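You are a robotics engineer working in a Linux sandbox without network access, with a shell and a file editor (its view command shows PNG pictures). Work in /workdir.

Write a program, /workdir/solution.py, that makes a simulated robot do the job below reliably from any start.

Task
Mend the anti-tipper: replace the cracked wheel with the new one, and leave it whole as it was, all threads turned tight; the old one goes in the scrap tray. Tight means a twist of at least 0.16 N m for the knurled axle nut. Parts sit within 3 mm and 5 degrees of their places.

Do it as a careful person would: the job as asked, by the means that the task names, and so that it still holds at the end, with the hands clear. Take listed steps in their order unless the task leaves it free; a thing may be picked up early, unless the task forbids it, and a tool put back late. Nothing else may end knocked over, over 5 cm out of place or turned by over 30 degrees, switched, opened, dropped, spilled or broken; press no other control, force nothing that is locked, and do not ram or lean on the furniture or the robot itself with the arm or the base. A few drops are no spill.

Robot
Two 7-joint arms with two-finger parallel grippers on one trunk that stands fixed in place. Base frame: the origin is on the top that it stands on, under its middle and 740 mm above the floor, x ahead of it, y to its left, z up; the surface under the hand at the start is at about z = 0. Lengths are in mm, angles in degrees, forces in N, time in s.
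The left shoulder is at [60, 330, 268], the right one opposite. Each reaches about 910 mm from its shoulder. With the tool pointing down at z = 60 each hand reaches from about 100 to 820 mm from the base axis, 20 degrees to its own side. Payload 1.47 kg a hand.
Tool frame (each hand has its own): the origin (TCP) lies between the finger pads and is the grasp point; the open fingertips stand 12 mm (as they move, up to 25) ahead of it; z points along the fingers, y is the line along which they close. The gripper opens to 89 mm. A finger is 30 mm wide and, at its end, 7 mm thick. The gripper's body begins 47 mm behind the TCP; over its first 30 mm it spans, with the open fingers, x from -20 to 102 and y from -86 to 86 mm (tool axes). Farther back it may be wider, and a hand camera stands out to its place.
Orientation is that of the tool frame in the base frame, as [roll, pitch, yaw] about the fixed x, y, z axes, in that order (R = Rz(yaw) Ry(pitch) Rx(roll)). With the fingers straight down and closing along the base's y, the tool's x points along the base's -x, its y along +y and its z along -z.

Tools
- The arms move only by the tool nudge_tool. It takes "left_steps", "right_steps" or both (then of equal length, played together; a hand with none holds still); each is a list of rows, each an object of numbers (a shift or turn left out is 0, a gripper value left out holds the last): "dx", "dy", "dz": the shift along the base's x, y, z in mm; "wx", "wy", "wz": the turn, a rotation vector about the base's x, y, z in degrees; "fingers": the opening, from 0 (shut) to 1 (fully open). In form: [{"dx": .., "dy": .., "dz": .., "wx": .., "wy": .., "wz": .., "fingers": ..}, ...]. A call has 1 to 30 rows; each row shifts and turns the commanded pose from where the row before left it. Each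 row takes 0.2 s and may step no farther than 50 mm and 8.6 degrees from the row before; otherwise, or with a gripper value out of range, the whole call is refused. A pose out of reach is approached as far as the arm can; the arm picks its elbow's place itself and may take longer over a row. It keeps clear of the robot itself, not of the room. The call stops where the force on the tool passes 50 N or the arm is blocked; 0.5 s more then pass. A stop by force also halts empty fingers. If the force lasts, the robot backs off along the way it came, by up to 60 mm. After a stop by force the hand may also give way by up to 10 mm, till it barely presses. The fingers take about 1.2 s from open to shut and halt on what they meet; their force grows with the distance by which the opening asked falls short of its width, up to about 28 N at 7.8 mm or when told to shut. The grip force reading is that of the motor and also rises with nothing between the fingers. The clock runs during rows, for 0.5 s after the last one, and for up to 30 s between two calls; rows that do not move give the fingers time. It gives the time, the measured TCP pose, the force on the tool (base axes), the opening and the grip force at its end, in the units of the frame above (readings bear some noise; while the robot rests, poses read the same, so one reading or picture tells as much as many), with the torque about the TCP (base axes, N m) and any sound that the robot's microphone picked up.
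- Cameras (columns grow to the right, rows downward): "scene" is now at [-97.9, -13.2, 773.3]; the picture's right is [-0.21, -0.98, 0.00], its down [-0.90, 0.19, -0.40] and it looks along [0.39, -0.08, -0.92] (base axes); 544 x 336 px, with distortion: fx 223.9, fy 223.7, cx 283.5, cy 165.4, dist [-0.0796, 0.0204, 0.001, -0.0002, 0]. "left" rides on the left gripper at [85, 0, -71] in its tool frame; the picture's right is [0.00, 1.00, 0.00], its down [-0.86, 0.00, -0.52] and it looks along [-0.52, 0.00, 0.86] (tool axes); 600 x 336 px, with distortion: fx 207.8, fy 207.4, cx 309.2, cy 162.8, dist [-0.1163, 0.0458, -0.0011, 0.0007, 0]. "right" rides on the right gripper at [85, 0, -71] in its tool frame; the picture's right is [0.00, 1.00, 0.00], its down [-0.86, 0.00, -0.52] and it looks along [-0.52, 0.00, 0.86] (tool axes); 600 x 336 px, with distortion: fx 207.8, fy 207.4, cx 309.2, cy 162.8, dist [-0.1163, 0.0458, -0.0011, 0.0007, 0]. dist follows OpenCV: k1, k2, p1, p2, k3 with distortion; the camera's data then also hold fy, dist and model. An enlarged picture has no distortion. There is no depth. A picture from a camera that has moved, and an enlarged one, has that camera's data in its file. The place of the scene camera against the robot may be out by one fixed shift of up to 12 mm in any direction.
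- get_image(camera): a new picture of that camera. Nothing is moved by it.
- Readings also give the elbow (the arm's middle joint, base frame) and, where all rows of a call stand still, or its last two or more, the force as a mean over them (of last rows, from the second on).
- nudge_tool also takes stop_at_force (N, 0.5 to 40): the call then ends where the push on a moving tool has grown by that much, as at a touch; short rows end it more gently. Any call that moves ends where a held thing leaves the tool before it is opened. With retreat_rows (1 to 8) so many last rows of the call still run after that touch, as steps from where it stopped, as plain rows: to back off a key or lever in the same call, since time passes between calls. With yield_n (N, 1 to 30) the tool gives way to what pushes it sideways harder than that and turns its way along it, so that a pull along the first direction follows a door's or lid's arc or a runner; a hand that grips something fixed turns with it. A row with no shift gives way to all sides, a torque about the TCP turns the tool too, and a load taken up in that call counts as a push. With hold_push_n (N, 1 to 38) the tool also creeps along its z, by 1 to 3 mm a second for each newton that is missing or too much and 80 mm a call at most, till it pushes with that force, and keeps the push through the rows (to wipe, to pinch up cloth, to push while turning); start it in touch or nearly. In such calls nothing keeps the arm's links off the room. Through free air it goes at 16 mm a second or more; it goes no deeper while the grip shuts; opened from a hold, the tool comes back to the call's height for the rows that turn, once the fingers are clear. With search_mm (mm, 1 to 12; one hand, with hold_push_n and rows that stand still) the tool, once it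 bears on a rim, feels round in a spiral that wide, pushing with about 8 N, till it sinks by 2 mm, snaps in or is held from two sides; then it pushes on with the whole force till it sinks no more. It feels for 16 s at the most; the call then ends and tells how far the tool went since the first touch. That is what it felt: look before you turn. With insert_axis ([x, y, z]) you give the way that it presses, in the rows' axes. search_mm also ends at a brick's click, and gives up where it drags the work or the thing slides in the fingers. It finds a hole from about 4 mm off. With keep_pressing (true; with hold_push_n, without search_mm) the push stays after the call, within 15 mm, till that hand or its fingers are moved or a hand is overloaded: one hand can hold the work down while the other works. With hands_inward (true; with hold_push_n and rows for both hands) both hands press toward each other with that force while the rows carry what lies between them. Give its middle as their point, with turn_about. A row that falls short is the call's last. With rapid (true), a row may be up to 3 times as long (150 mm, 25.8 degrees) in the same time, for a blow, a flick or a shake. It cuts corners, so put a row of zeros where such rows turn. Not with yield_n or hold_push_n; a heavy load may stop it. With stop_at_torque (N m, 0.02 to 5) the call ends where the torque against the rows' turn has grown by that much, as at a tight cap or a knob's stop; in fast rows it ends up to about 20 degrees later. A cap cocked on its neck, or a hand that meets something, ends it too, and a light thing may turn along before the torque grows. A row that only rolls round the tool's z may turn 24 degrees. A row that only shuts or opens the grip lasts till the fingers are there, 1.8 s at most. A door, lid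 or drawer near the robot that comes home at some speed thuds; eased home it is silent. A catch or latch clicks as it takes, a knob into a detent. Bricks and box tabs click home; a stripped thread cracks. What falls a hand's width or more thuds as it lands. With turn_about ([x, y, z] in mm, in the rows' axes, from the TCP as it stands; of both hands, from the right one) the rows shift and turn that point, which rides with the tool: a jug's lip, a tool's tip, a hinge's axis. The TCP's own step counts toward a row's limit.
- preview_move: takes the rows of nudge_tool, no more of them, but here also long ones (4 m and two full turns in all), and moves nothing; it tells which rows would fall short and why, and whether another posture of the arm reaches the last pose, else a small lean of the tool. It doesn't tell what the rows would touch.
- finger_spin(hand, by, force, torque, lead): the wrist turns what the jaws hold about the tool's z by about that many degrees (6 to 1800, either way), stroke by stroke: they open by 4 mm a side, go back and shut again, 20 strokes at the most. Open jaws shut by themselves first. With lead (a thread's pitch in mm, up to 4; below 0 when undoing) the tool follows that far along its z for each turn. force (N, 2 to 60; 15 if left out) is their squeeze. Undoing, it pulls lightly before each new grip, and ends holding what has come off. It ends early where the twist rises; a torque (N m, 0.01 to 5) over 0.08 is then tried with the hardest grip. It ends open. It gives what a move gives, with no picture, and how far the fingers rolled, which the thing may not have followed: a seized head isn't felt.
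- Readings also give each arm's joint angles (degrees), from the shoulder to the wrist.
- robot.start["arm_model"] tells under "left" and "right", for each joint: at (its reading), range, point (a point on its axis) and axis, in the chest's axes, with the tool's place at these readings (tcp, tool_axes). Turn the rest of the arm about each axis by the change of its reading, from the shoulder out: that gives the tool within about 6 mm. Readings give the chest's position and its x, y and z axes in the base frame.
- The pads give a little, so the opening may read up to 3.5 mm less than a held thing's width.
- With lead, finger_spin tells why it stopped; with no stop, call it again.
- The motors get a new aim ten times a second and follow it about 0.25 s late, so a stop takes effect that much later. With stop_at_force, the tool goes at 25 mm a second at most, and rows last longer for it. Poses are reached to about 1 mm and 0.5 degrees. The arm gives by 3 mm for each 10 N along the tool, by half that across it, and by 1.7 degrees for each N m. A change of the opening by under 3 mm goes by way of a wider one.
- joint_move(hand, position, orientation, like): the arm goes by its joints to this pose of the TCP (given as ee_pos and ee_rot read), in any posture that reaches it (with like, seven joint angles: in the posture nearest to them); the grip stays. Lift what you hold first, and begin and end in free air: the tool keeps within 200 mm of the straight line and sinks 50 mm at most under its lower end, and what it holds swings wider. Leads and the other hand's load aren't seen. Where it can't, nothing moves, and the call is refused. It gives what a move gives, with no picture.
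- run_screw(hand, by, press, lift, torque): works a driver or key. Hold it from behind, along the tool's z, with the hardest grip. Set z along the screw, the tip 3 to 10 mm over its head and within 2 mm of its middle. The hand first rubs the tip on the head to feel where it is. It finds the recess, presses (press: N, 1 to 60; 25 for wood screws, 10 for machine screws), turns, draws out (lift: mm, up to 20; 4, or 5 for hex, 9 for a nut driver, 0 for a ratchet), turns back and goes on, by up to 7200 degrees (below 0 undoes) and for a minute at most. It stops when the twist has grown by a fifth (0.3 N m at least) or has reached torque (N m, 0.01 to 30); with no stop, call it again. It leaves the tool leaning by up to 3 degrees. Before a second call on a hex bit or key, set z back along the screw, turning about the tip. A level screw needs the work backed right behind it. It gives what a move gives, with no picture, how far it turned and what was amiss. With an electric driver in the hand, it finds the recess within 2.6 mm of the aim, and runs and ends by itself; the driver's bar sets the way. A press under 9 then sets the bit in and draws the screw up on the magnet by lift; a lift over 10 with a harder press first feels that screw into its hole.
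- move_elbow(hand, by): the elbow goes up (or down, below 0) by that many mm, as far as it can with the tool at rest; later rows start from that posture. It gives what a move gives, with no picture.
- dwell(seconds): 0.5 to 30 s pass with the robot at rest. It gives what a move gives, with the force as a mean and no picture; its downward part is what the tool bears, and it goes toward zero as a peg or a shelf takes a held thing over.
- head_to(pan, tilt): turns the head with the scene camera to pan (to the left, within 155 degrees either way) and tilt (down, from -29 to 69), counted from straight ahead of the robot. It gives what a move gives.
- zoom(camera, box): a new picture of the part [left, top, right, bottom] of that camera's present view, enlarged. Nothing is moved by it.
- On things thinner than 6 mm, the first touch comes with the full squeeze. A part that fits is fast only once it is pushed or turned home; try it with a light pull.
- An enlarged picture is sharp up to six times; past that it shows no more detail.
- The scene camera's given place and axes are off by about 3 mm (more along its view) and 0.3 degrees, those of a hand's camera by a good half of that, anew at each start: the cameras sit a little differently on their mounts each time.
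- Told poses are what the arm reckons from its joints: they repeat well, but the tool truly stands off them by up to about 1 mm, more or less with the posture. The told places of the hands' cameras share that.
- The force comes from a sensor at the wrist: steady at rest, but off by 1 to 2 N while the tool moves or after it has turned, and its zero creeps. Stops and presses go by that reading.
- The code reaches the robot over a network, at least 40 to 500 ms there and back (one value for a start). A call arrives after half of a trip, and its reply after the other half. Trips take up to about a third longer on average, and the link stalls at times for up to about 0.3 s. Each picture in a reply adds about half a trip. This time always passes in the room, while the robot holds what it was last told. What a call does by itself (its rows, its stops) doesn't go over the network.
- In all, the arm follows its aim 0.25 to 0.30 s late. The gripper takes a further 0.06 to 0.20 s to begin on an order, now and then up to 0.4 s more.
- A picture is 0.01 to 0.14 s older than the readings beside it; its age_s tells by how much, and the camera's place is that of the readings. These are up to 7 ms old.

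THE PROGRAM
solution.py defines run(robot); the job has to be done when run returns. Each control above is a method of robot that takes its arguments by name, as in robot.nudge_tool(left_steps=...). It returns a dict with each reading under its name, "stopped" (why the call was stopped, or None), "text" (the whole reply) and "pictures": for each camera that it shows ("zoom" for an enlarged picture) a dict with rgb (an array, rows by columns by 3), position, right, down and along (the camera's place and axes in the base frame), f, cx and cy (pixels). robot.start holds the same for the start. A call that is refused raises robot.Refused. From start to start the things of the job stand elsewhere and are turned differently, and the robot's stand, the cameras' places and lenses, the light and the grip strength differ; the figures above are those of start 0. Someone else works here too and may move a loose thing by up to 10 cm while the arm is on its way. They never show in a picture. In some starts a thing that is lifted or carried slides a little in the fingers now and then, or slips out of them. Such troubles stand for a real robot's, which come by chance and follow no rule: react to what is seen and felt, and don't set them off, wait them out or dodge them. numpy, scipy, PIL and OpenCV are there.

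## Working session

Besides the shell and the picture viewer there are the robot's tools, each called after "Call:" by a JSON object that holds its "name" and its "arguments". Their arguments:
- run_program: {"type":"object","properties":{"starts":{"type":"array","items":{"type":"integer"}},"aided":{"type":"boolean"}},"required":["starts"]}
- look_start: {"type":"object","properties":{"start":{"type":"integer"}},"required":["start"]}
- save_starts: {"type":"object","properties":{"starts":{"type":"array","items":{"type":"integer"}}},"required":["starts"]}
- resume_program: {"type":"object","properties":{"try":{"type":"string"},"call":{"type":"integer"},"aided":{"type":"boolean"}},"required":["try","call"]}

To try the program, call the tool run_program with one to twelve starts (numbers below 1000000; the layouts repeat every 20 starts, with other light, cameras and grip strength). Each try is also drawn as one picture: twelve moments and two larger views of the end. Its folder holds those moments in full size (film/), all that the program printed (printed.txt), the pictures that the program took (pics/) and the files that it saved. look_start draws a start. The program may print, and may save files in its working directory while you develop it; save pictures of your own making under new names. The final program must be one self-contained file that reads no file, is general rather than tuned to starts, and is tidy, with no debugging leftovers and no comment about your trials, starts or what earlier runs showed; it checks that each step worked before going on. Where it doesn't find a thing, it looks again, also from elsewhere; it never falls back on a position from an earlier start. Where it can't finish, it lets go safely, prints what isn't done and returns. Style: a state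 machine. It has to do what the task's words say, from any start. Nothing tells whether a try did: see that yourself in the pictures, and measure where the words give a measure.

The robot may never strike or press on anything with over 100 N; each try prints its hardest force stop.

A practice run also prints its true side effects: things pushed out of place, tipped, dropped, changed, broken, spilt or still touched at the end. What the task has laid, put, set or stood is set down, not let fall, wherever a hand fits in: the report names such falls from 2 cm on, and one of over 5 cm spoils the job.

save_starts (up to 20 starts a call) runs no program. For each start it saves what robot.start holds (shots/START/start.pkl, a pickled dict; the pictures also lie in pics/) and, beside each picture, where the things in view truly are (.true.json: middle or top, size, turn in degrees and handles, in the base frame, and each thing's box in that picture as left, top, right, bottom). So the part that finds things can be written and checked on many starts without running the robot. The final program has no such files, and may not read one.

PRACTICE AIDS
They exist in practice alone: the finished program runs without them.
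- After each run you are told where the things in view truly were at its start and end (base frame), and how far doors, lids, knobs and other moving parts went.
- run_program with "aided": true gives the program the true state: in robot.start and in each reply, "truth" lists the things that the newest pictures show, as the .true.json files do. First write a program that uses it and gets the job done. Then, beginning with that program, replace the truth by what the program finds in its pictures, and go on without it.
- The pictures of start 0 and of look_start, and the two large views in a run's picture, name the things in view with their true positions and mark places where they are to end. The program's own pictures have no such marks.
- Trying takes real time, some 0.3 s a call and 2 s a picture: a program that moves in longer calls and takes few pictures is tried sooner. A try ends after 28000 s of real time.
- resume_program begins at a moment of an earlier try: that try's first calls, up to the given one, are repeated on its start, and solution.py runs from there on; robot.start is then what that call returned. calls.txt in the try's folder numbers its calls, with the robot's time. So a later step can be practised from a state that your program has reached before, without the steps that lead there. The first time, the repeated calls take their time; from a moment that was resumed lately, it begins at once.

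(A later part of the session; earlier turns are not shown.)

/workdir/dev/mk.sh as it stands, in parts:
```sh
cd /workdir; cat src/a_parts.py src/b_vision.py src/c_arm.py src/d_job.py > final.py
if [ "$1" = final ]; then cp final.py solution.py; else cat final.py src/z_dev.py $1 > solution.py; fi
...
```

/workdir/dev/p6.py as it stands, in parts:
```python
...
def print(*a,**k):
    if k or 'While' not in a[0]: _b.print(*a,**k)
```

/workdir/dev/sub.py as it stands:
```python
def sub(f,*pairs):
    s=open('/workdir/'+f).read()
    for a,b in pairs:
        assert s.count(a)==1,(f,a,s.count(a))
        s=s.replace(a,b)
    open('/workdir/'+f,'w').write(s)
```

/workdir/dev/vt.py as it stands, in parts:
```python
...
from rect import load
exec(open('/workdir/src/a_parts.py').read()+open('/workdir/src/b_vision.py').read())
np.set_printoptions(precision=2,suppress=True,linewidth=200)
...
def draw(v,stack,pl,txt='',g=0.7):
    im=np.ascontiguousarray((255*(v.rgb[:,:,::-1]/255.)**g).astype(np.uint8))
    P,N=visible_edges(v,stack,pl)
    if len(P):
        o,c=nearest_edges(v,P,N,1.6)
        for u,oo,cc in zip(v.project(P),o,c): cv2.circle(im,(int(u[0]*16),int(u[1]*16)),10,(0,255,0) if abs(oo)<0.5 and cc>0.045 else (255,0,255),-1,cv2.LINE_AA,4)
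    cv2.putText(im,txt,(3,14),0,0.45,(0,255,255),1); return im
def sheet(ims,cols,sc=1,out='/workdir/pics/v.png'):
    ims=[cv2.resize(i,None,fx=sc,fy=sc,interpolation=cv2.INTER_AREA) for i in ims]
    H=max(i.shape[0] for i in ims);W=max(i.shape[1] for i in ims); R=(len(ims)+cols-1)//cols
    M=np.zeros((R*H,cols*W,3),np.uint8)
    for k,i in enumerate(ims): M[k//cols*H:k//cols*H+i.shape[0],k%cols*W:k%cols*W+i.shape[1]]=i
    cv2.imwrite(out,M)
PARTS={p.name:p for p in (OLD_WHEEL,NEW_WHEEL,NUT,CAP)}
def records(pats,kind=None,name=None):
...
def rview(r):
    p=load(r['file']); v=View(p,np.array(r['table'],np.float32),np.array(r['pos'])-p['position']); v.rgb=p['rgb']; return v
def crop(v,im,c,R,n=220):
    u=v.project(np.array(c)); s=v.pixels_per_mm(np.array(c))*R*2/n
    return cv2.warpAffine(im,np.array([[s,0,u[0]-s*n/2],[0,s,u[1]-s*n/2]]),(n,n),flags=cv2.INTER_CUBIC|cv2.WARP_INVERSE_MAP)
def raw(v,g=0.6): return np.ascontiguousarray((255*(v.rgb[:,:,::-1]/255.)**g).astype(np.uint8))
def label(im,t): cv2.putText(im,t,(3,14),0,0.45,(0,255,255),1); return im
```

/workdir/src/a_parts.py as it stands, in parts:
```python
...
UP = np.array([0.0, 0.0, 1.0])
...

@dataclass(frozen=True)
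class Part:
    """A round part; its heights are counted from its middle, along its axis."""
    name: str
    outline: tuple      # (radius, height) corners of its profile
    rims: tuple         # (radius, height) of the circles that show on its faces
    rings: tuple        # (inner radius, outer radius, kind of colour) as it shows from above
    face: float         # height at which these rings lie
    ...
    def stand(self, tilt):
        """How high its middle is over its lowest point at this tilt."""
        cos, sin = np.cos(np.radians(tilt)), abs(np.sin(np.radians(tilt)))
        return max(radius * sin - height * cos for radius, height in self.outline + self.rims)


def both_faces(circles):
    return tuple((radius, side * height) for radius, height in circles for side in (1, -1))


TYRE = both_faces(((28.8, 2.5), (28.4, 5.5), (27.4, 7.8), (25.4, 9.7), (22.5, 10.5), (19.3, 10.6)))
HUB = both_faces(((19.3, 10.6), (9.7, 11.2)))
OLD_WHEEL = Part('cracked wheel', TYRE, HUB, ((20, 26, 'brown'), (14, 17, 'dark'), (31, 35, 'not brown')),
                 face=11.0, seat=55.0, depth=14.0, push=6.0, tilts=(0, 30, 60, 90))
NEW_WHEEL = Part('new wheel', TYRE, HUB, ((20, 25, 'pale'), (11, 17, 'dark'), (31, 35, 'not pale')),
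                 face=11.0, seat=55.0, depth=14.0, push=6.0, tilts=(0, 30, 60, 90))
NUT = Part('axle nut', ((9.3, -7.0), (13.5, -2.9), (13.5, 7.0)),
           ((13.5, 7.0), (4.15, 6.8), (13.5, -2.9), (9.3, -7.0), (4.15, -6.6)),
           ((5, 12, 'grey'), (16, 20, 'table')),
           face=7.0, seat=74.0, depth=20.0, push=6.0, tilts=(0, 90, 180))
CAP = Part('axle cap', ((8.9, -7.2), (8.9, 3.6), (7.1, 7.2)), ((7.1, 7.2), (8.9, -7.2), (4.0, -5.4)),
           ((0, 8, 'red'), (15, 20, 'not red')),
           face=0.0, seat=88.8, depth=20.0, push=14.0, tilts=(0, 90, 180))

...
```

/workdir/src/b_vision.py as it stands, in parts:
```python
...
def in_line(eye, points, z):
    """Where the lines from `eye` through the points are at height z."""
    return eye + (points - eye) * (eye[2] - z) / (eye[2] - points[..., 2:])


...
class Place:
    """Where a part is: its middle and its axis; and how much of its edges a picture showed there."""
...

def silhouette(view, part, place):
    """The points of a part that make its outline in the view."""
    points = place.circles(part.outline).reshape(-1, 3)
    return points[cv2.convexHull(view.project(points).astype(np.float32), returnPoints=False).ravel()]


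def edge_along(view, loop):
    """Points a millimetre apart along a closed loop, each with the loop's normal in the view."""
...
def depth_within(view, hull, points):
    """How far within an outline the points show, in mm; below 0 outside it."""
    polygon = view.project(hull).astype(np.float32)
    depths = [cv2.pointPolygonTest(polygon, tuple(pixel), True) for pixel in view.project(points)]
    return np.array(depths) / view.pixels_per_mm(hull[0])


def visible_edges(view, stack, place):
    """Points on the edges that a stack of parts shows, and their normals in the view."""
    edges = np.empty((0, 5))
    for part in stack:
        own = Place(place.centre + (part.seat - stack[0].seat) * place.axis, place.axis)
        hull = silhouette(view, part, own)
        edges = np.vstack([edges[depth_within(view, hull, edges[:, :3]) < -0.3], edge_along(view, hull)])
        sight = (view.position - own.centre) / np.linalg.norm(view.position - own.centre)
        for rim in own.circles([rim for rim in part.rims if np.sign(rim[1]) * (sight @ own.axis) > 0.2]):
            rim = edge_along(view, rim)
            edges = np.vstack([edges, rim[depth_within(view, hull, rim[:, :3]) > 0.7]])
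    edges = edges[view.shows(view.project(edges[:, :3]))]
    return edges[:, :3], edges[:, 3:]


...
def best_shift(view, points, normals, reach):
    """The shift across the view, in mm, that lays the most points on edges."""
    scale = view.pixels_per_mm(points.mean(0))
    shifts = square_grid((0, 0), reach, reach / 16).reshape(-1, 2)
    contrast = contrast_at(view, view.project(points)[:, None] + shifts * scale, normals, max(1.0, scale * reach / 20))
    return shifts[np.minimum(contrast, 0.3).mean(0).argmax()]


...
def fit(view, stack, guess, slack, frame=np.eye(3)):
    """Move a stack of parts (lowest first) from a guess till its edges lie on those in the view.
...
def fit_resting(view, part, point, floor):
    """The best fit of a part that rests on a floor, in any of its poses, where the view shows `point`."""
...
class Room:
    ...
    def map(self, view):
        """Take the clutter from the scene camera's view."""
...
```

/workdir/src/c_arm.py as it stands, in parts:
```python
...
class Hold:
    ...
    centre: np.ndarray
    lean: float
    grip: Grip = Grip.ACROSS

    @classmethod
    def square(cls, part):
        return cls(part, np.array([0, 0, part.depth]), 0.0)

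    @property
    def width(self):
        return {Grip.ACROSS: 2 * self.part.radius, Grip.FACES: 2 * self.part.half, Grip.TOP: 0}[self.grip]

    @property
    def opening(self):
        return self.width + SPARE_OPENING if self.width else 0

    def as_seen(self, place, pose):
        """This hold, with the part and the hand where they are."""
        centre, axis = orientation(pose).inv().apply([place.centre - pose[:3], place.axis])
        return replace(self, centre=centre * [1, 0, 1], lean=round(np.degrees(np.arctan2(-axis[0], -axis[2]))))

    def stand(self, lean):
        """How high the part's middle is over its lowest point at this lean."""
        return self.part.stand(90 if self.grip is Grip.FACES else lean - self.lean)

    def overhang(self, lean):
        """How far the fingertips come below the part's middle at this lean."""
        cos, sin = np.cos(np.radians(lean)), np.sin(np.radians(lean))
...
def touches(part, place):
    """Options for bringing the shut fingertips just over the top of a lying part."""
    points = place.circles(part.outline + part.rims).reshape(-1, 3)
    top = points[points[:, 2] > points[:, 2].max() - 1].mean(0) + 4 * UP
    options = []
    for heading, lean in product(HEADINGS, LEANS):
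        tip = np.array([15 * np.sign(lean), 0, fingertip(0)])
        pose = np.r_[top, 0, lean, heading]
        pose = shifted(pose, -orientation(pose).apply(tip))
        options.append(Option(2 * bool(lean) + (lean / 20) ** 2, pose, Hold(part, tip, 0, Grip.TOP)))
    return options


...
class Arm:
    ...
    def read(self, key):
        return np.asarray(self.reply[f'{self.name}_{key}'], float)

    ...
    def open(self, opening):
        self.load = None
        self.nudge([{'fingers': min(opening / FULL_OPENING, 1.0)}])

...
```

View /workdir/pics/v.png

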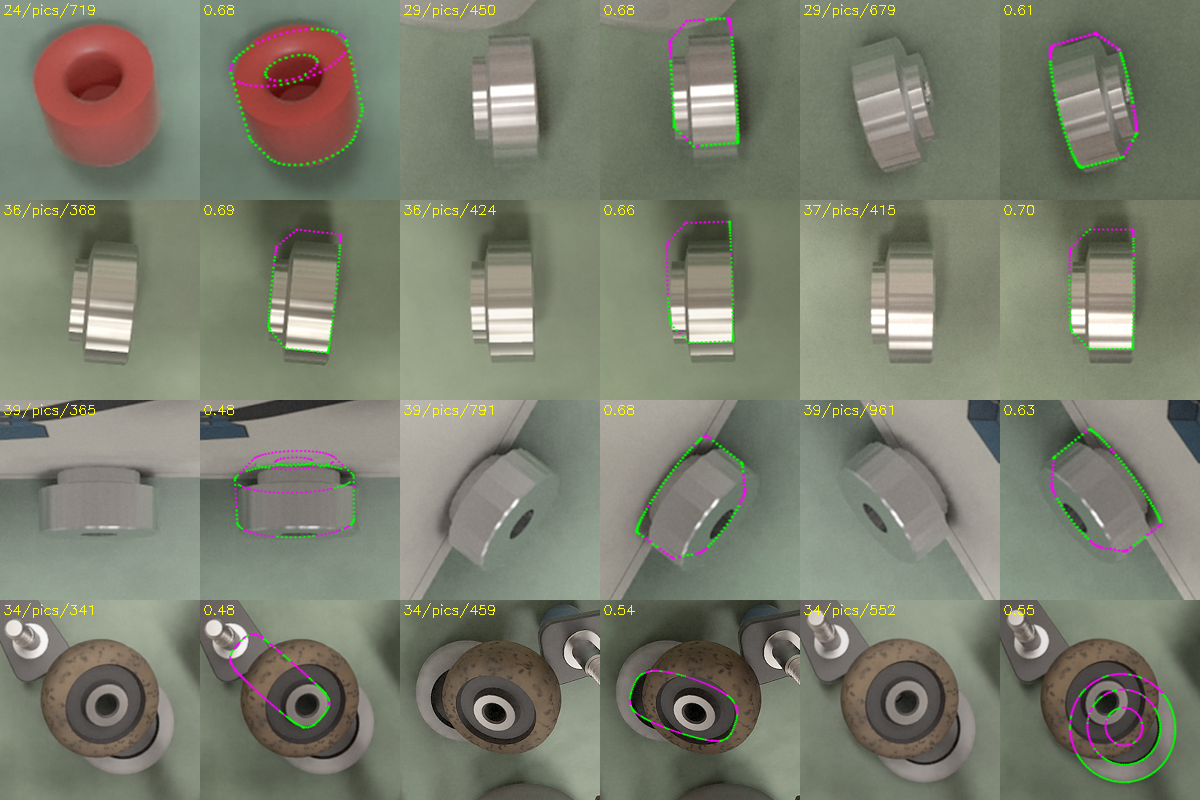

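```bash
cd /workdir && cp -r src src_v3 && cat dev/sub.py && python3 - <<'E'
import sys; sys.path.insert(0,'dev')
from sub import sub
sub('src/a_parts.py',
('''@dataclass(frozen=True)
class Part:
    """A round part; its heights are counted from its middle, along its axis."""
    name: str
    outline: tuple      # (radius, height) corners of its profile
    rims: tuple         # (radius, height) of the circles that show on its faces
''','''class Body(NamedTuple):
    """A convex piece of a part, given by circles as (radius, height)."""
    outline: tuple      # the corners of its profile
    rims: tuple         # the circles that show on its faces


@dataclass(frozen=True)
class Part:
    """A round part; its heights are counted from its middle, along its axis."""
    name: str
    bodies: tuple       # from the bottom up
'''),
('''    @property
    def radius(self):
        return max(radius for radius, _ in self.outline)

    @property
    def half(self):
        return max(height for _, height in self.outline + self.rims)
''','''    @property
    def circles(self):
        return [circle for body in self.bodies for circle in body.outline + body.rims]

    @property
    def radius(self):
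        return max(radius for radius, _ in self.circles)

    @property
    def half(self):
        return max(height for _, height in self.circles)
'''),
('for radius, height in self.outline + self.rims)','for radius, height in self.circles)'),
('''TYRE = both_faces(((28.8, 2.5), (28.4, 5.5), (27.4, 7.8), (25.4, 9.7), (22.5, 10.5), (19.3, 10.6)))
HUB = both_faces(((19.3, 10.6), (9.7, 11.2)))
OLD_WHEEL = Part('cracked wheel', TYRE, HUB, (''','''WHEEL = Body(both_faces(((28.8, 2.5), (28.4, 5.5), (27.4, 7.8), (25.4, 9.7), (22.5, 10.5), (19.3, 10.6))),
             both_faces(((19.3, 10.6), (9.7, 11.2))))
COLLAR = Body(((9.3, -7.0), (9.3, -2.9)), ((9.3, -7.0), (4.15, -6.6)))
KNURL = Body(((13.5, -2.9), (13.5, 7.0)), ((13.5, -2.9), (13.5, 7.0), (4.15, 6.8)))
DOME = Body(((8.9, -7.2), (8.9, 3.6), (7.1, 7.2)), ((7.1, 7.2), (8.9, -7.2), (4.0, -5.4)))

OLD_WHEEL = Part('cracked wheel', (WHEEL,), ('''),
("NEW_WHEEL = Part('new wheel', TYRE, HUB, (","NEW_WHEEL = Part('new wheel', (WHEEL,), ("),
('''NUT = Part('axle nut', ((9.3, -7.0), (13.5, -2.9), (13.5, 7.0)),
           ((13.5, 7.0), (4.15, 6.8), (13.5, -2.9), (9.3, -7.0), (4.15, -6.6)),
           ((5, 12, 'grey'), (16, 20, 'table')),
''','''NUT = Part('axle nut', (COLLAR, KNURL), ((5, 12, 'grey'), (16, 20, 'table')),
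'''),
('''CAP = Part('axle cap', ((8.9, -7.2), (8.9, 3.6), (7.1, 7.2)), ((7.1, 7.2), (8.9, -7.2), (4.0, -5.4)),
           ((0, 8, 'red'), (15, 20, 'not red')),
           face=0.0, seat=88.8, depth=20.0, push=14.0, tilts=(0, 90, 180))''','''CAP = Part('axle cap', (DOME,), ((0, 8, 'red'), (15, 20, 'not red')),
           face=0.0, seat=88.8, depth=20.0, push=14.0, tilts=(0, 90, 120, 180))'''))
sub('src/b_vision.py',
('''def silhouette(view, part, place):
    """The points of a part that make its outline in the view."""
    points = place.circles(part.outline).reshape(-1, 3)''','''def silhouette(view, body, place):
    """The points of a body that make its outline in the view."""
    points = place.circles(body.outline).reshape(-1, 3)'''),
('''        hull = silhouette(view, part, own)
        edges = np.vstack([edges[depth_within(view, hull, edges[:, :3]) < -0.3], edge_along(view, hull)])
        sight = (view.position - own.centre) / np.linalg.norm(view.position - own.centre)
        for rim in own.circles([rim for rim in part.rims if np.sign(rim[1]) * (sight @ own.axis) > 0.2]):
            rim = edge_along(view, rim)
            edges = np.vstack([edges, rim[depth_within(view, hull, rim[:, :3]) > 0.7]])
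''','''        facing = (view.position - own.centre) @ own.axis / np.linalg.norm(view.position - own.centre)
        for body in part.bodies if facing > 0 else reversed(part.bodies):
            hull = silhouette(view, body, own)
            edges = np.vstack([edges[depth_within(view, hull, edges[:, :3]) < -0.3], edge_along(view, hull)])
            for rim in own.circles([rim for rim in body.rims if np.sign(rim[1]) * facing > 0.2]):
                rim = edge_along(view, rim)
                edges = np.vstack([edges, rim[depth_within(view, hull, rim[:, :3]) > 0.7]])
'''))
sub('src/c_arm.py',('place.circles(part.outline + part.rims)','place.circles(part.circles)'))
E
cat > dev/e17.py <<'E'
import sys,pickle; sys.path.insert(0,'/workdir/dev')
from vt import *
from multiprocessing import Pool
def loose(view,part,point,floor):
    places=[]
    for tilt in range(0,181 if 180 in part.tilts else 91,30):
        centre=in_line(view.position,point,floor+part.stand(tilt)+part.half)
        for bearing in range(0,360,30) if 0<tilt<180 else [0]:
            axis=Rotation.from_euler('yz',[tilt,bearing],degrees=True).apply(UP)
            places.append(fit(view,[part],Place(centre,axis),(8,8,10,15,15,20)))
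    return max(places,key=lambda p:p.support)
def one(a):
    r,d=a; v=rview(r); p=PARTS[r['stack'][0]]; pt=np.array(r['point']); t=time.time()
    a=fit_resting(v,p,pt,r['floor']); t=time.time()-t
    b=loose(v,p,pt,r['floor']) if a.match<0.85 else a
    T=np.array(r['true']['centre'])
    return (r['file'].split('_start')[1][:-9],p.name,d,r['match'],a.match,np.linalg.norm(a.centre-T),a.tilt,b.match,b.centre-T,b.tilt,r['true']['tilt'],t)
if __name__=='__main__':
    R=records('034_*','rest'); pos=[];neg=[]
    for r in R:
        t=r['true']
        if not t: continue
        d=np.linalg.norm(in_line(np.array(r['pos']),np.array(r['point']),t['centre'][2])[:2]-t['centre'][:2])
        if d<PARTS[r['stack'][0]].radius*0.6+8:
            if r['match']<0.8: pos.append((r,d))
        elif d>45: neg.append((r,d))
    pos=pos[::2]; neg=sorted(neg,key=lambda a:-a[0]['match'])[:90:2]
    with Pool(2) as P: A=P.map(one,pos); B=P.map(one,neg)
    for a in A: print('%-14s %-13s d%2.0f old %.2f new %.2f e%.1f t%3.0f | loose %.2f %s t%3.0f | true %d'%(a[:8]+(a[8].round(),)+a[9:11]))
    print('neg'); print(np.array([[b[3],b[4],b[7]] for b in B]).T); print([b[1][-3:] for b in B]); print(np.mean([a[-1] for a in A]))
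E
time OMP_NUM_THREADS=1 python3 dev/e17.py
```

```text
def sub(f,*pairs):
    s=open('/workdir/'+f).read()
    for a,b in pairs:
        assert s.count(a)==1,(f,a,s.count(a))
        s=s.replace(a,b)
    open('/workdir/'+f,'w').write(s)
24/pics/318    axle nut      d 7 old 0.76 new 0.79 e1.1 t 90 | loose 0.79 [0. 0. 2.] t 91 | true 90
24/pics/325    axle nut      d 1 old 0.78 new 0.75 e1.2 t 91 | loose 0.74 [-0.  0.  2.] t 91 | true 90
24/pics/459    axle nut      d 3 old 0.79 new 0.75 e0.7 t180 | loose 0.73 [-1. -0.  2.] t177 | true 180
24/pics/498    axle nut      d 2 old 0.75 new 0.86 e1.3 t 85 | loose 0.86 [ 1. -1. -0.] t 85 | true 90
24/pics/505    axle nut      d 2 old 0.77 new 0.86 e1.1 t 86 | loose 0.86 [ 1. -1. -0.] t 86 | true 90
24/pics/691    axle cap      d 3 old 0.74 new 0.93 e1.1 t121 | loose 0.93 [ 0. -1.  1.] t121 | true 123
24/pics/719    axle cap      d 2 old 0.68 new 0.95 e0.7 t121 | loose 0.95 [-0. -0.  1.] t121 | true 123
25/pics/266    new wheel     d 3 old 0.77 new 0.77 e0.4 t  0 | loose 0.78 [ 1. -0. -0.] t  2 | true 0
25/pics/274    new wheel     d 0 old 0.77 new 0.77 e0.5 t  0 | loose 0.77 [ 1. -0. -1.] t  3 | true 0
29/pics/405    axle nut      d 1 old 0.75 new 0.79 e1.7 t 91 | loose 0.76 [ 3.  2. -0.] t 91 | true 90
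29/pics/418    axle nut      d 2 old 0.72 new 0.79 e1.7 t 89 | loose 0.73 [3. 1. 2.] t 87 | true 90
29/pics/449    axle nut      d 2 old 0.72 new 0.78 e0.9 t 91 | loose 0.71 [3. 2. 4.] t 89 | true 90
29/pics/462    axle nut      d 4 old 0.70 new 0.82 e1.0 t 91 | loose 0.71 [4. 2. 4.] t 89 | true 90
29/pics/476    axle nut      d 4 old 0.72 new 0.83 e2.3 t 89 | loose 0.80 [ 2. -0.  3.] t 88 | true 90
29/pics/483    axle nut      d 2 old 0.72 new 0.78 e3.0 t 90 | loose 0.70 [3. 2. 1.] t 89 | true 90
29/pics/490    axle nut      d 3 old 0.72 new 0.82 e2.0 t 89 | loose 0.80 [2. 0. 2.] t 88 | true 90
29/pics/523    axle nut      d 1 old 0.74 new 0.84 e1.0 t 90 | loose 0.68 [3. 2. 4.] t 89 | true 90
29/pics/536    axle nut      d 2 old 0.64 new 0.86 e0.6 t 91 | loose 0.86 [ 0. -0. -1.] t 91 | true 90
29/pics/550    axle nut      d 0 old 0.71 new 0.74 e3.3 t 91 | loose 0.71 [3. 2. 1.] t 90 | true 90
29/pics/563    axle nut      d 3 old 0.72 new 0.81 e2.2 t 89 | loose 0.79 [2. 0. 4.] t 87 | true 90
29/pics/585    axle nut      d 3 old 0.69 new 0.69 e2.5 t 90 | loose 0.86 [ 0. -0. -4.] t 89 | true 90
29/pics/617    axle nut      d 5 old 0.66 new 0.65 e1.2 t 89 | loose 0.47 [-0.  0.  1.] t 92 | true 90
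29/pics/656    axle nut      d 2 old 0.76 new 0.76 e0.6 t 90 | loose 0.57 [4. 8. 7.] t 85 | true 90
29/pics/665    axle nut      d 3 old 0.75 new 0.64 e3.9 t 90 | loose 0.77 [1. 1. 2.] t 88 | true 90
29/pics/680    axle nut      d 2 old 0.63 new 0.53 e4.4 t 88 | loose 0.64 [-0. -1.  3.] t 88 | true 90
29/pics/704    axle nut      d 2 old 0.69 new 0.65 e2.5 t 91 | loose 0.82 [ 0. -0. -4.] t 89 | true 90
29/pics/787    axle nut      d 1 old 0.74 new 0.72 e1.5 t 89 | loose 0.72 [ 1.  0. -0.] t 89 | true 90
29/pics/808    axle nut      d 4 old 0.65 new 0.61 e3.1 t 94 | loose 0.56 [ 6. -0.  3.] t 87 | true 90
31/pics/310    new wheel     d 1 old 0.76 new 0.76 e1.6 t  0 | loose 0.76 [ 2.  1. -1.] t  5 | true 0
31/pics/397    axle nut      d 2 old 0.77 new 0.69 e1.6 t180 | loose 0.71 [1. 0. 2.] t177 | true 180
32/pics/304    new wheel     d 3 old 0.74 new 0.74 e0.8 t  0 | loose 0.90 [-1.  0. -2.] t  5 | true 0
32/pics/337    new wheel     d 1 old 0.73 new 0.73 e0.8 t  0 | loose 0.88 [-1.  0. -1.] t  5 | true 0
32/pics/696    axle cap      d11 old 0.68 new 0.68 e1.0 t  0 | loose 0.75 [ 1. -3. 19.] t 65 | true 0
32/pics/848    axle cap      d 8 old 0.66 new 0.66 e1.2 t  0 | loose 0.75 [ 2. -3.  9.] t 33 | true 0
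32/pics/855    axle cap      d 2 old 0.56 new 0.62 e7.4 t119 | loose 0.73 [ 2. -2. 14.] t 59 | true 0
32/pics/884    axle cap      d 1 old 0.72 new 0.70 e5.3 t119 | loose 0.72 [ 1. -1.  1.] t  2 | true 0
32/pics/950    axle cap      d12 old 0.75 new 0.75 e3.2 t 89 | loose 0.72 [-1.  1. -3.] t  1 | true 0
33/pics/563    axle cap      d 2 old 0.78 new 0.78 e1.2 t  0 | loose 0.85 [-1.  1. -4.] t  1 | true 0
33/pics/570    axle cap      d 1 old 0.79 new 0.79 e0.9 t  0 | loose 0.85 [-2.  1. -4.] t  1 | true 0
34/pics/186    cracked wheel d16 old 0.48 new 0.48 e42.6 t 25 | loose 0.48 [-10. -16. -19.] t 94 | true 23
34/pics/341    cracked wheel d 1 old 0.48 new 0.48 e19.4 t 89 | loose 0.93 [-0. -1.  1.] t 20 | true 23
34/pics/452    cracked wheel d14 old 0.51 new 0.51 e18.7 t 54 | loose 0.98 [0. 0. 0.] t 24 | true 23
34/pics/459    cracked wheel d 3 old 0.54 new 0.54 e19.6 t 56 | loose 0.66 [ -3.  -1. -10.] t 25 | true 23
34/pics/523    cracked wheel d 5 old 0.50 new 0.50 e23.1 t 29 | loose 0.72 [-0. -1. -3.] t 27 | true 23
34/pics/552    cracked wheel d 1 old 0.55 new 0.55 e35.6 t  0 | loose 0.89 [-0. -1.  1.] t 20 | true 23
34/pics/657    cracked wheel d 4 old 0.52 new 0.52 e19.7 t 56 | loose 0.64 [ -3.  -1. -10.] t 25 | true 23
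34/pics/687    cracked wheel d 2 old 0.50 new 0.50 e16.9 t 54 | loose 0.86 [-0. -1.  1.] t 20 | true 23
34/pics/771    cracked wheel d 2 old 0.53 new 0.53 e22.4 t 55 | loose 0.62 [-3. -3. -9.] t 26 | true 23
34/pics/795    cracked wheel d 4 old 0.56 new 0.56 e18.4 t 61 | loose 0.58 [ -1.  13. -20.] t  7 | true 23
34/pics/916    cracked wheel d24 old 0.56 new 0.56 e35.6 t  0 | loose 0.59 [-3.  9. -2.] t 51 | true 23
35/pics/319    axle nut      d 1 old 0.76 new 0.74 e1.5 t180 | loose 0.75 [-0.  0.  2.] t180 | true 180
36/pics/186    cracked wheel d12 old 0.72 new 0.72 e7.5 t 44 | loose 0.97 [-2.  0. -1.] t 46 | true 133
36/pics/362    axle nut      d 2 old 0.74 new 0.68 e2.3 t 89 | loose 0.70 [ 1. -1. -3.] t 89 | true 90
36/pics/369    axle nut      d 3 old 0.73 new 0.74 e2.3 t 89 | loose 0.74 [ 1. -1. -3.] t 89 | true 90
36/pics/425    axle nut      d 3 old 0.67 new 0.69 e4.1 t 91 | loose 0.97 [-2. -0. -6.] t 90 | true 90
37/pics/229    new wheel     d 1 old 0.80 new 0.80 e1.1 t  0 | loose 0.80 [ 1. -0.  1.] t  3 | true 0
37/pics/354    axle nut      d 2 old 0.79 new 0.77 e1.7 t180 | loose 0.74 [-0. -1.  3.] t177 | true 180
37/pics/415    axle nut      d 7 old 0.70 new 0.73 e2.5 t 91 | loose 0.78 [ 1. -4.  3.] t 90 | true 90
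37/pics/422    axle nut      d 2 old 0.77 new 0.88 e1.6 t 91 | loose 0.88 [ 1.  1. -0.] t 91 | true 90
38/pics/341    axle nut      d 2 old 0.78 new 0.74 e1.9 t180 | loose 0.81 [2. 2. 1.] t161 | true 180
38/pics/348    axle nut      d 2 old 0.78 new 0.74 e1.9 t180 | loose 0.82 [2. 1. 3.] t160 | true 180
38/pics/385    axle nut      d 2 old 0.78 new 0.73 e1.6 t180 | loose 0.82 [2. 1. 2.] t159 | true 180
38/pics/391    axle nut      d 2 old 0.79 new 0.74 e1.6 t180 | loose 0.80 [2. 1. 3.] t160 | true 180
38/pics/413    axle nut      d 2 old 0.76 new 0.72 e1.7 t180 | loose 0.81 [2. 1. 2.] t159 | true 180
38/pics/415    axle nut      d 2 old 0.77 new 0.72 e1.7 t180 | loose 0.81 [2. 2. 2.] t160 | true 180
38/pics/421    axle nut      d 2 old 0.78 new 0.75 e1.9 t180 | loose 0.81 [2. 1. 3.] t160 | true 180
39/pics/186    cracked wheel d 2 old 0.72 new 0.72 e0.9 t 89 | loose 0.72 [-1. -0.  0.] t 89 | true 90
39/pics/235    new wheel     d 1 old 0.79 new 0.79 e1.0 t  0 | loose 0.76 [-1.  0. -1.] t  3 | true 0
39/pics/243    new wheel     d 1 old 0.77 new 0.77 e1.1 t  0 | loose 0.76 [-1.  0. -1.] t  3 | true 0
39/pics/557    axle nut      d 2 old 0.40 new 0.46 e3.1 t 83 | loose 0.63 [ 2. -0.  5.] t 64 | true 60
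39/pics/791    axle nut      d 3 old 0.68 new 0.59 e1.4 t 94 | loose 0.82 [0. 0. 3.] t 60 | true 60
39/pics/961    axle nut      d 2 old 0.63 new 0.50 e2.9 t 87 | loose 0.89 [-0.  1.  2.] t 60 | true 60
39/pics/1140   axle nut      d 4 old 0.54 new 0.49 e0.9 t 88 | loose 0.89 [-0. -1.  4.] t 61 | true 60
39/pics/1315   axle nut      d 3 old 0.63 new 0.55 e2.6 t 91 | loose 0.72 [-0.  2.  4.] t 60 | true 60
neg
[[0.77 0.72 0.7  0.7  0.67 0.67 0.66 0.66 0.65 0.64 0.64 0.63 0.63 0.63 0.62 0.62 0.62 0.62 0.62 0.62 0.61 0.61 0.61 0.61 0.61 0.6  0.6  0.6  0.59 0.59 0.59 0.59 0.59 0.59 0.58 0.58 0.58 0.58 0.57
  0.57 0.57 0.57 0.56 0.56 0.56]
 [0.77 0.57 0.7  0.55 0.6  0.62 0.52 0.68 0.43 0.56 0.65 0.6  0.49 0.64 0.58 0.56 0.6  0.6  0.6  0.48 0.61 0.56 0.65 0.58 0.4  0.43 0.47 0.47 0.55 0.61 0.54 0.55 0.58 0.59 0.54 0.46 0.44 0.46 0.41
  0.45 0.4  0.57 0.44 0.5  0.51]
 [0.5  0.55 0.64 0.57 0.62 0.69 0.63 0.47 0.5  0.63 0.76 0.68 0.51 0.47 0.63 0.61 0.59 0.64 0.53 0.5  0.65 0.49 0.47 0.71 0.38 0.46 0.48 0.75 0.54 0.57 0.62 0.55 0.6  0.57 0.58 0.52 0.37 0.46 0.45
  0.48 0.47 0.67 0.54 0.48 0.65]]
['eel', 'nut', 'cap', 'nut', 'nut', 'cap', 'nut', 'nut', 'nut', 'nut', 'nut', 'nut', 'nut', 'nut', 'nut', 'nut', 'nut', 'nut', 'nut', 'nut', 'cap', 'nut', 'nut', 'nut', 'nut', 'nut', 'nut', 'nut', 'nut', 'nut', 'nut', 'nut', 'nut', 'cap', 'nut', 'nut', 'nut', 'nut', 'nut', 'nut', 'nut', 'cap', 'nut', 'nut', 'nut']
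2.1095961751164616
real	5m18.956s
user	9m34.920s
sys	0m28.383s
```

```bash
cd /workdir && cat > dev/e18.py <<'E'
import sys; sys.path.insert(0,'/workdir/dev')
from vt import *
R=[r for r in records('034_* 031_*','fit') if 'axle nut' in r['stack'] and r['match']>0.55]
print(len(R))
out={}
for r in R[::3]:
    v=rview(r); p=fit(v,[PARTS[n] for n in r['stack']],Place(np.array(r['guess']),np.array(r['gaxis'])),r['slack'],np.array(r['frame']))
    out.setdefault((len(r['stack']),tuple(r['slack'])),[]).append([r['match'],p.match,*(p.centre-r['centre'])])
for k,a in out.items():
    a=np.array(a); print(k,len(a)); print(' old',np.percentile(a[:,0],[0,5,25,50]),'new',np.percentile(a[:,1],[0,5,25,50]),'shift mean',a[:,2:].mean(0),'max',np.abs(a[:,2:]).max(0))
R={r['file'].split('_start')[1]:r for r in records('034_*','rest')}
ims=[]
for k in '38/pics/415 31/pics/397 24/pics/459 29/pics/680 36/pics/362 36/pics/425'.split():
    r=R[k+'_zoom.png']; v=rview(r); p=PARTS[r['stack'][0]]
    pl=fit_resting(v,p,np.array(r['point']),r['floor'])
    ims.append(label(crop(v,raw(v),r['true']['centre'],p.radius*1.4,300),k))
    ims.append(label(crop(v,draw(v,[p],pl),r['true']['centre'],p.radius*1.4,300),'%.2f'%pl.match))
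sheet(ims,4)
E
time OMP_NUM_THREADS=1 python3 dev/e18.py
```

```text
869
(3, (8, 8, 4, 0.3, 0.3, 0.1)) 33
 old [0.82 0.83 0.85 0.88] new [0.81 0.84 0.85 0.88] shift mean [-0. -0.  0.] max [0.   0.02 0.06]
(1, (0.5, 0.5, 8, 2, 2, 0.1)) 202
 old [0.73 0.81 0.85 0.89] new [0.72 0.81 0.85 0.89] shift mean [ 0. -0.  0.] max [0.04 0.02 0.06]
(1, (2, 2, 0.5, 2, 2, 2)) 15
 old [0.66 0.69 0.88 0.91] new [0.64 0.68 0.78 0.91] shift mean [ 0.02 -0.01  0.01] max [0.62 0.15 0.05]
(1, (5, 0.5, 3, 2, 10, 2)) 35
 old [0.56 0.57 0.6  0.64] new [0.46 0.47 0.53 0.6 ] shift mean [0.17 0.05 0.15] max [6.36 0.89 3.54]
(3, (1, 1, 3, 2, 2, 0.1)) 5
 old [0.85 0.86 0.87 0.9 ] new [0.86 0.86 0.87 0.91] shift mean [-0.   -0.   -0.01] max [0.01 0.01 0.01]
real	0m37.348s
user	0m37.384s
sys	0m0.966s
```

View /workdir/pics/v.png

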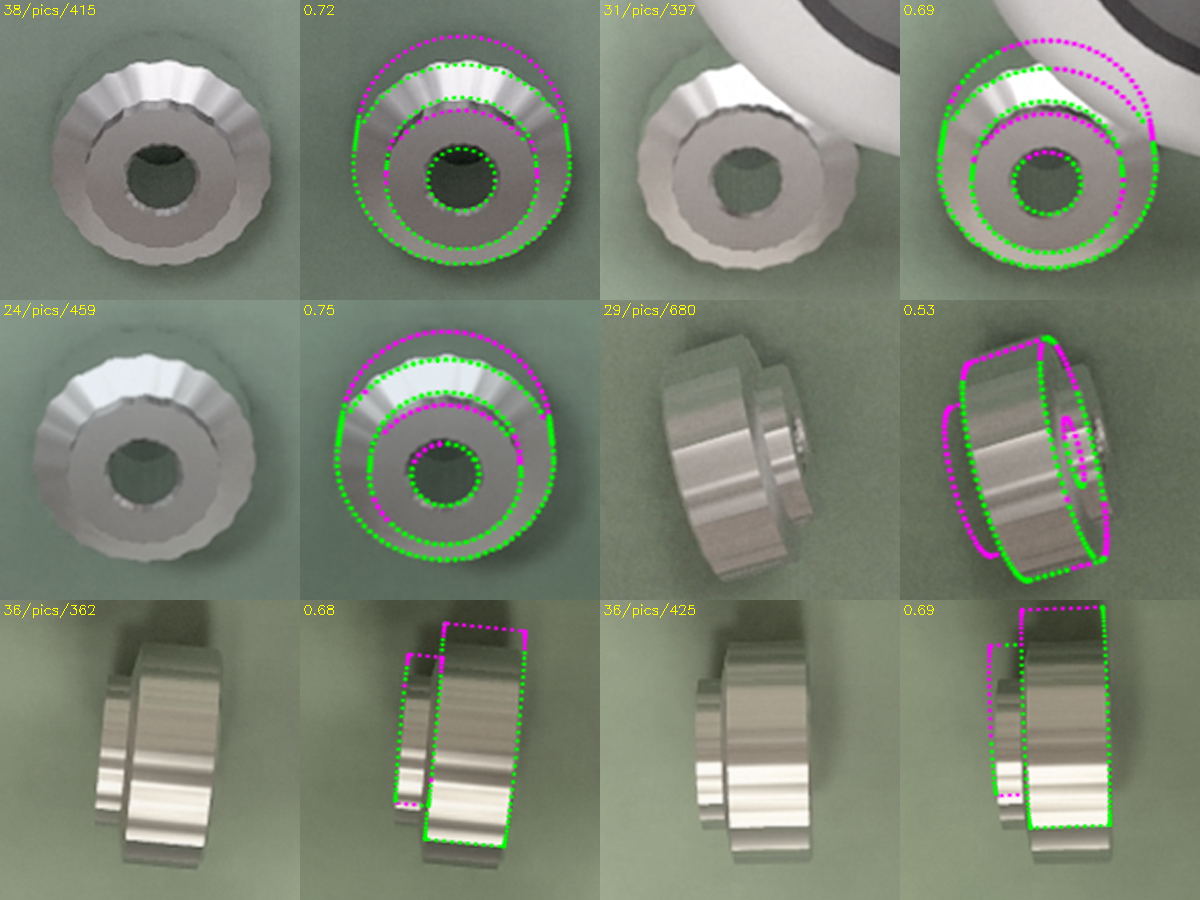

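```bash
cd /workdir && cat > dev/e19.py <<'E'
import sys; sys.path.insert(0,'/workdir/dev')
import vt
from vt import *
from multiprocessing import Pool
src=open('/workdir/src/b_vision.py').read()
def variant(name):
    g={}
    a=open('/workdir/src/a_parts.py').read(); b=src
    if 'cone' in name:
        a=a.replace("Body(((9.3, -7.0), (9.3, -2.9))","Body(((9.3, -7.0), (9.3, -4.0))").replace("Body(((13.5, -2.9), (13.5, 7.0)),","Body(((9.3, -4.0), (13.5, -2.9), (13.5, 7.0)),")
    if 'c15' in name: b=b.replace('np.minimum(contrast, 0.3)','np.minimum(contrast, 0.15)')
    if 'c10' in name: b=b.replace('np.minimum(contrast, 0.3)','np.minimum(contrast, 0.1)')
    if 'old' in name: a=open('/workdir/src_v3/a_parts.py').read(); b=open('/workdir/src_v3/b_vision.py').read()
    import types; m=types.ModuleType(name); sys.modules[name]=m
    exec(a+b,m.__dict__); return m.__dict__
V={n:variant(n) for n in sys.argv[1:]}
def one(r):
    v=rview(r); T=np.array(r['true']['centre']); o=[]
    for g in V.values():
        p=g['fit_resting'](v,g['NUT'],np.array(r['point']),r['floor']); o.append([p.match,np.linalg.norm(p.centre-T),abs(p.tilt-r['true']['tilt']),*p.axis])
    return o
if __name__=='__main__':
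    R=[r for r in records('034_* 030_* 032_*','rest','axle nut') if r['true'] and np.linalg.norm(in_line(np.array(r['pos']),np.array(r['point']),r['true']['centre'][2])[:2]-r['true']['centre'][:2])<14]
    with Pool(2) as P:
      for t in (0,90,180):
        S=[r for r in R if abs(r['true']['tilt']-t)<5]; S=S[::max(1,len(S)//(60 if t==90 else 25))]
        A=np.array(P.map(one,S)); print('tilt',t,len(S))
        ref=np.median(A[:,:,3:],1)
        for i,n in enumerate(V): print('  %-10s'%n,'match',np.percentile(A[:,i,0],[0,10,25,50]),'err',np.percentile(A[:,i,1],[50,90,100]),'badtilt',(A[:,i,2]>15).sum(),'flip',((A[:,i,3:]*ref).sum(1)<0).sum())
E
time OMP_NUM_THREADS=1 python3 dev/e19.py old now cone conec15 conec10
```

```text
tilt 0 31
  old        match [0.37 0.82 0.85 0.9 ] err [ 1.01  1.67 67.24] badtilt 1 flip 1
  now        match [0.32 0.82 0.85 0.9 ] err [ 1.01  1.67 72.71] badtilt 1 flip 1
  cone       match [0.36 0.82 0.85 0.9 ] err [ 1.01  1.67 67.54] badtilt 1 flip 0
  conec15    match [0.32 0.82 0.85 0.9 ] err [ 1.01  1.67 71.2 ] badtilt 1 flip 0
  conec10    match [0.32 0.82 0.85 0.9 ] err [ 1.01  1.68 71.2 ] badtilt 1 flip 0
tilt 90 92
  old        match [0.61 0.67 0.7  0.74] err [1.7  4.14 8.32] badtilt 0 flip 7
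  now        match [0.53 0.65 0.7  0.79] err [1.58 4.05 8.43] badtilt 0 flip 2
  cone       match [0.54 0.6  0.64 0.69] err [ 1.62  6.33 10.06] badtilt 0 flip 2
  conec15    match [0.54 0.62 0.66 0.73] err [1.56 3.76 5.51] badtilt 0 flip 0
  conec10    match [0.54 0.62 0.66 0.73] err [ 1.58  3.96 10.5 ] badtilt 0 flip 3
tilt 180 26
  old        match [0.48 0.77 0.78 0.83] err [ 1.66  2.61 23.58] badtilt 1 flip 0
  now        match [0.51 0.7  0.73 0.78] err [ 1.67  2.61 21.73] badtilt 1 flip 0
  cone       match [0.53 0.74 0.77 0.81] err [ 1.67  2.62 21.52] badtilt 1 flip 0
  conec15    match [0.53 0.74 0.77 0.81] err [ 1.67  2.62 21.52] badtilt 1 flip 0
  conec10    match [0.52 0.74 0.77 0.81] err [ 1.67  2.62 21.54] badtilt 1 flip 0
real	6m25.811s
user	11m48.449s
sys	0m42.024s
```

```bash
cd /workdir && python3 - <<'E'
import sys; sys.path.insert(0,'dev')
from sub import sub
sub('dev/e19.py',("    if 'c15' in name","""    if 'gap' in name: a=a.replace("Body(((9.3, -7.0), (9.3, -2.9))","Body(((9.3, -7.0), (9.3, -3.9))")
    if 'mid' in name: a=a.replace("Body(((9.3, -7.0), (9.3, -2.9))","Body(((9.3, -7.0), (9.3, -3.6))").replace("Body(((13.5, -2.9), (13.5, 7.0)),","Body(((12.6, -3.6), (13.5, -2.9), (13.5, 7.0)),")
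    if 'c15' in name"""),("for t in (0,90,180)","for t in (90,180)"))
E
time OMP_NUM_THREADS=1 python3 dev/e19.py nowc15 gapc15 midc15
```

```text
tilt 90 92
  nowc15     match [0.53 0.66 0.74 0.81] err [1.57 2.5  4.64] badtilt 0 flip 1
  gapc15     match [0.59 0.66 0.72 0.78] err [1.52 2.52 6.39] badtilt 0 flip 0
  midc15     match [0.51 0.61 0.66 0.74] err [1.56 3.33 7.87] badtilt 0 flip 3
tilt 180 26
  nowc15     match [0.53 0.7  0.73 0.78] err [ 1.67  2.61 19.84] badtilt 1 flip 0
  gapc15     match [0.47 0.74 0.77 0.82] err [ 1.68  2.62 21.07] badtilt 1 flip 0
  midc15     match [0.56 0.74 0.76 0.81] err [ 1.68  2.62 20.77] badtilt 1 flip 0
real	3m25.285s
user	6m13.324s
sys	0m23.928s
```

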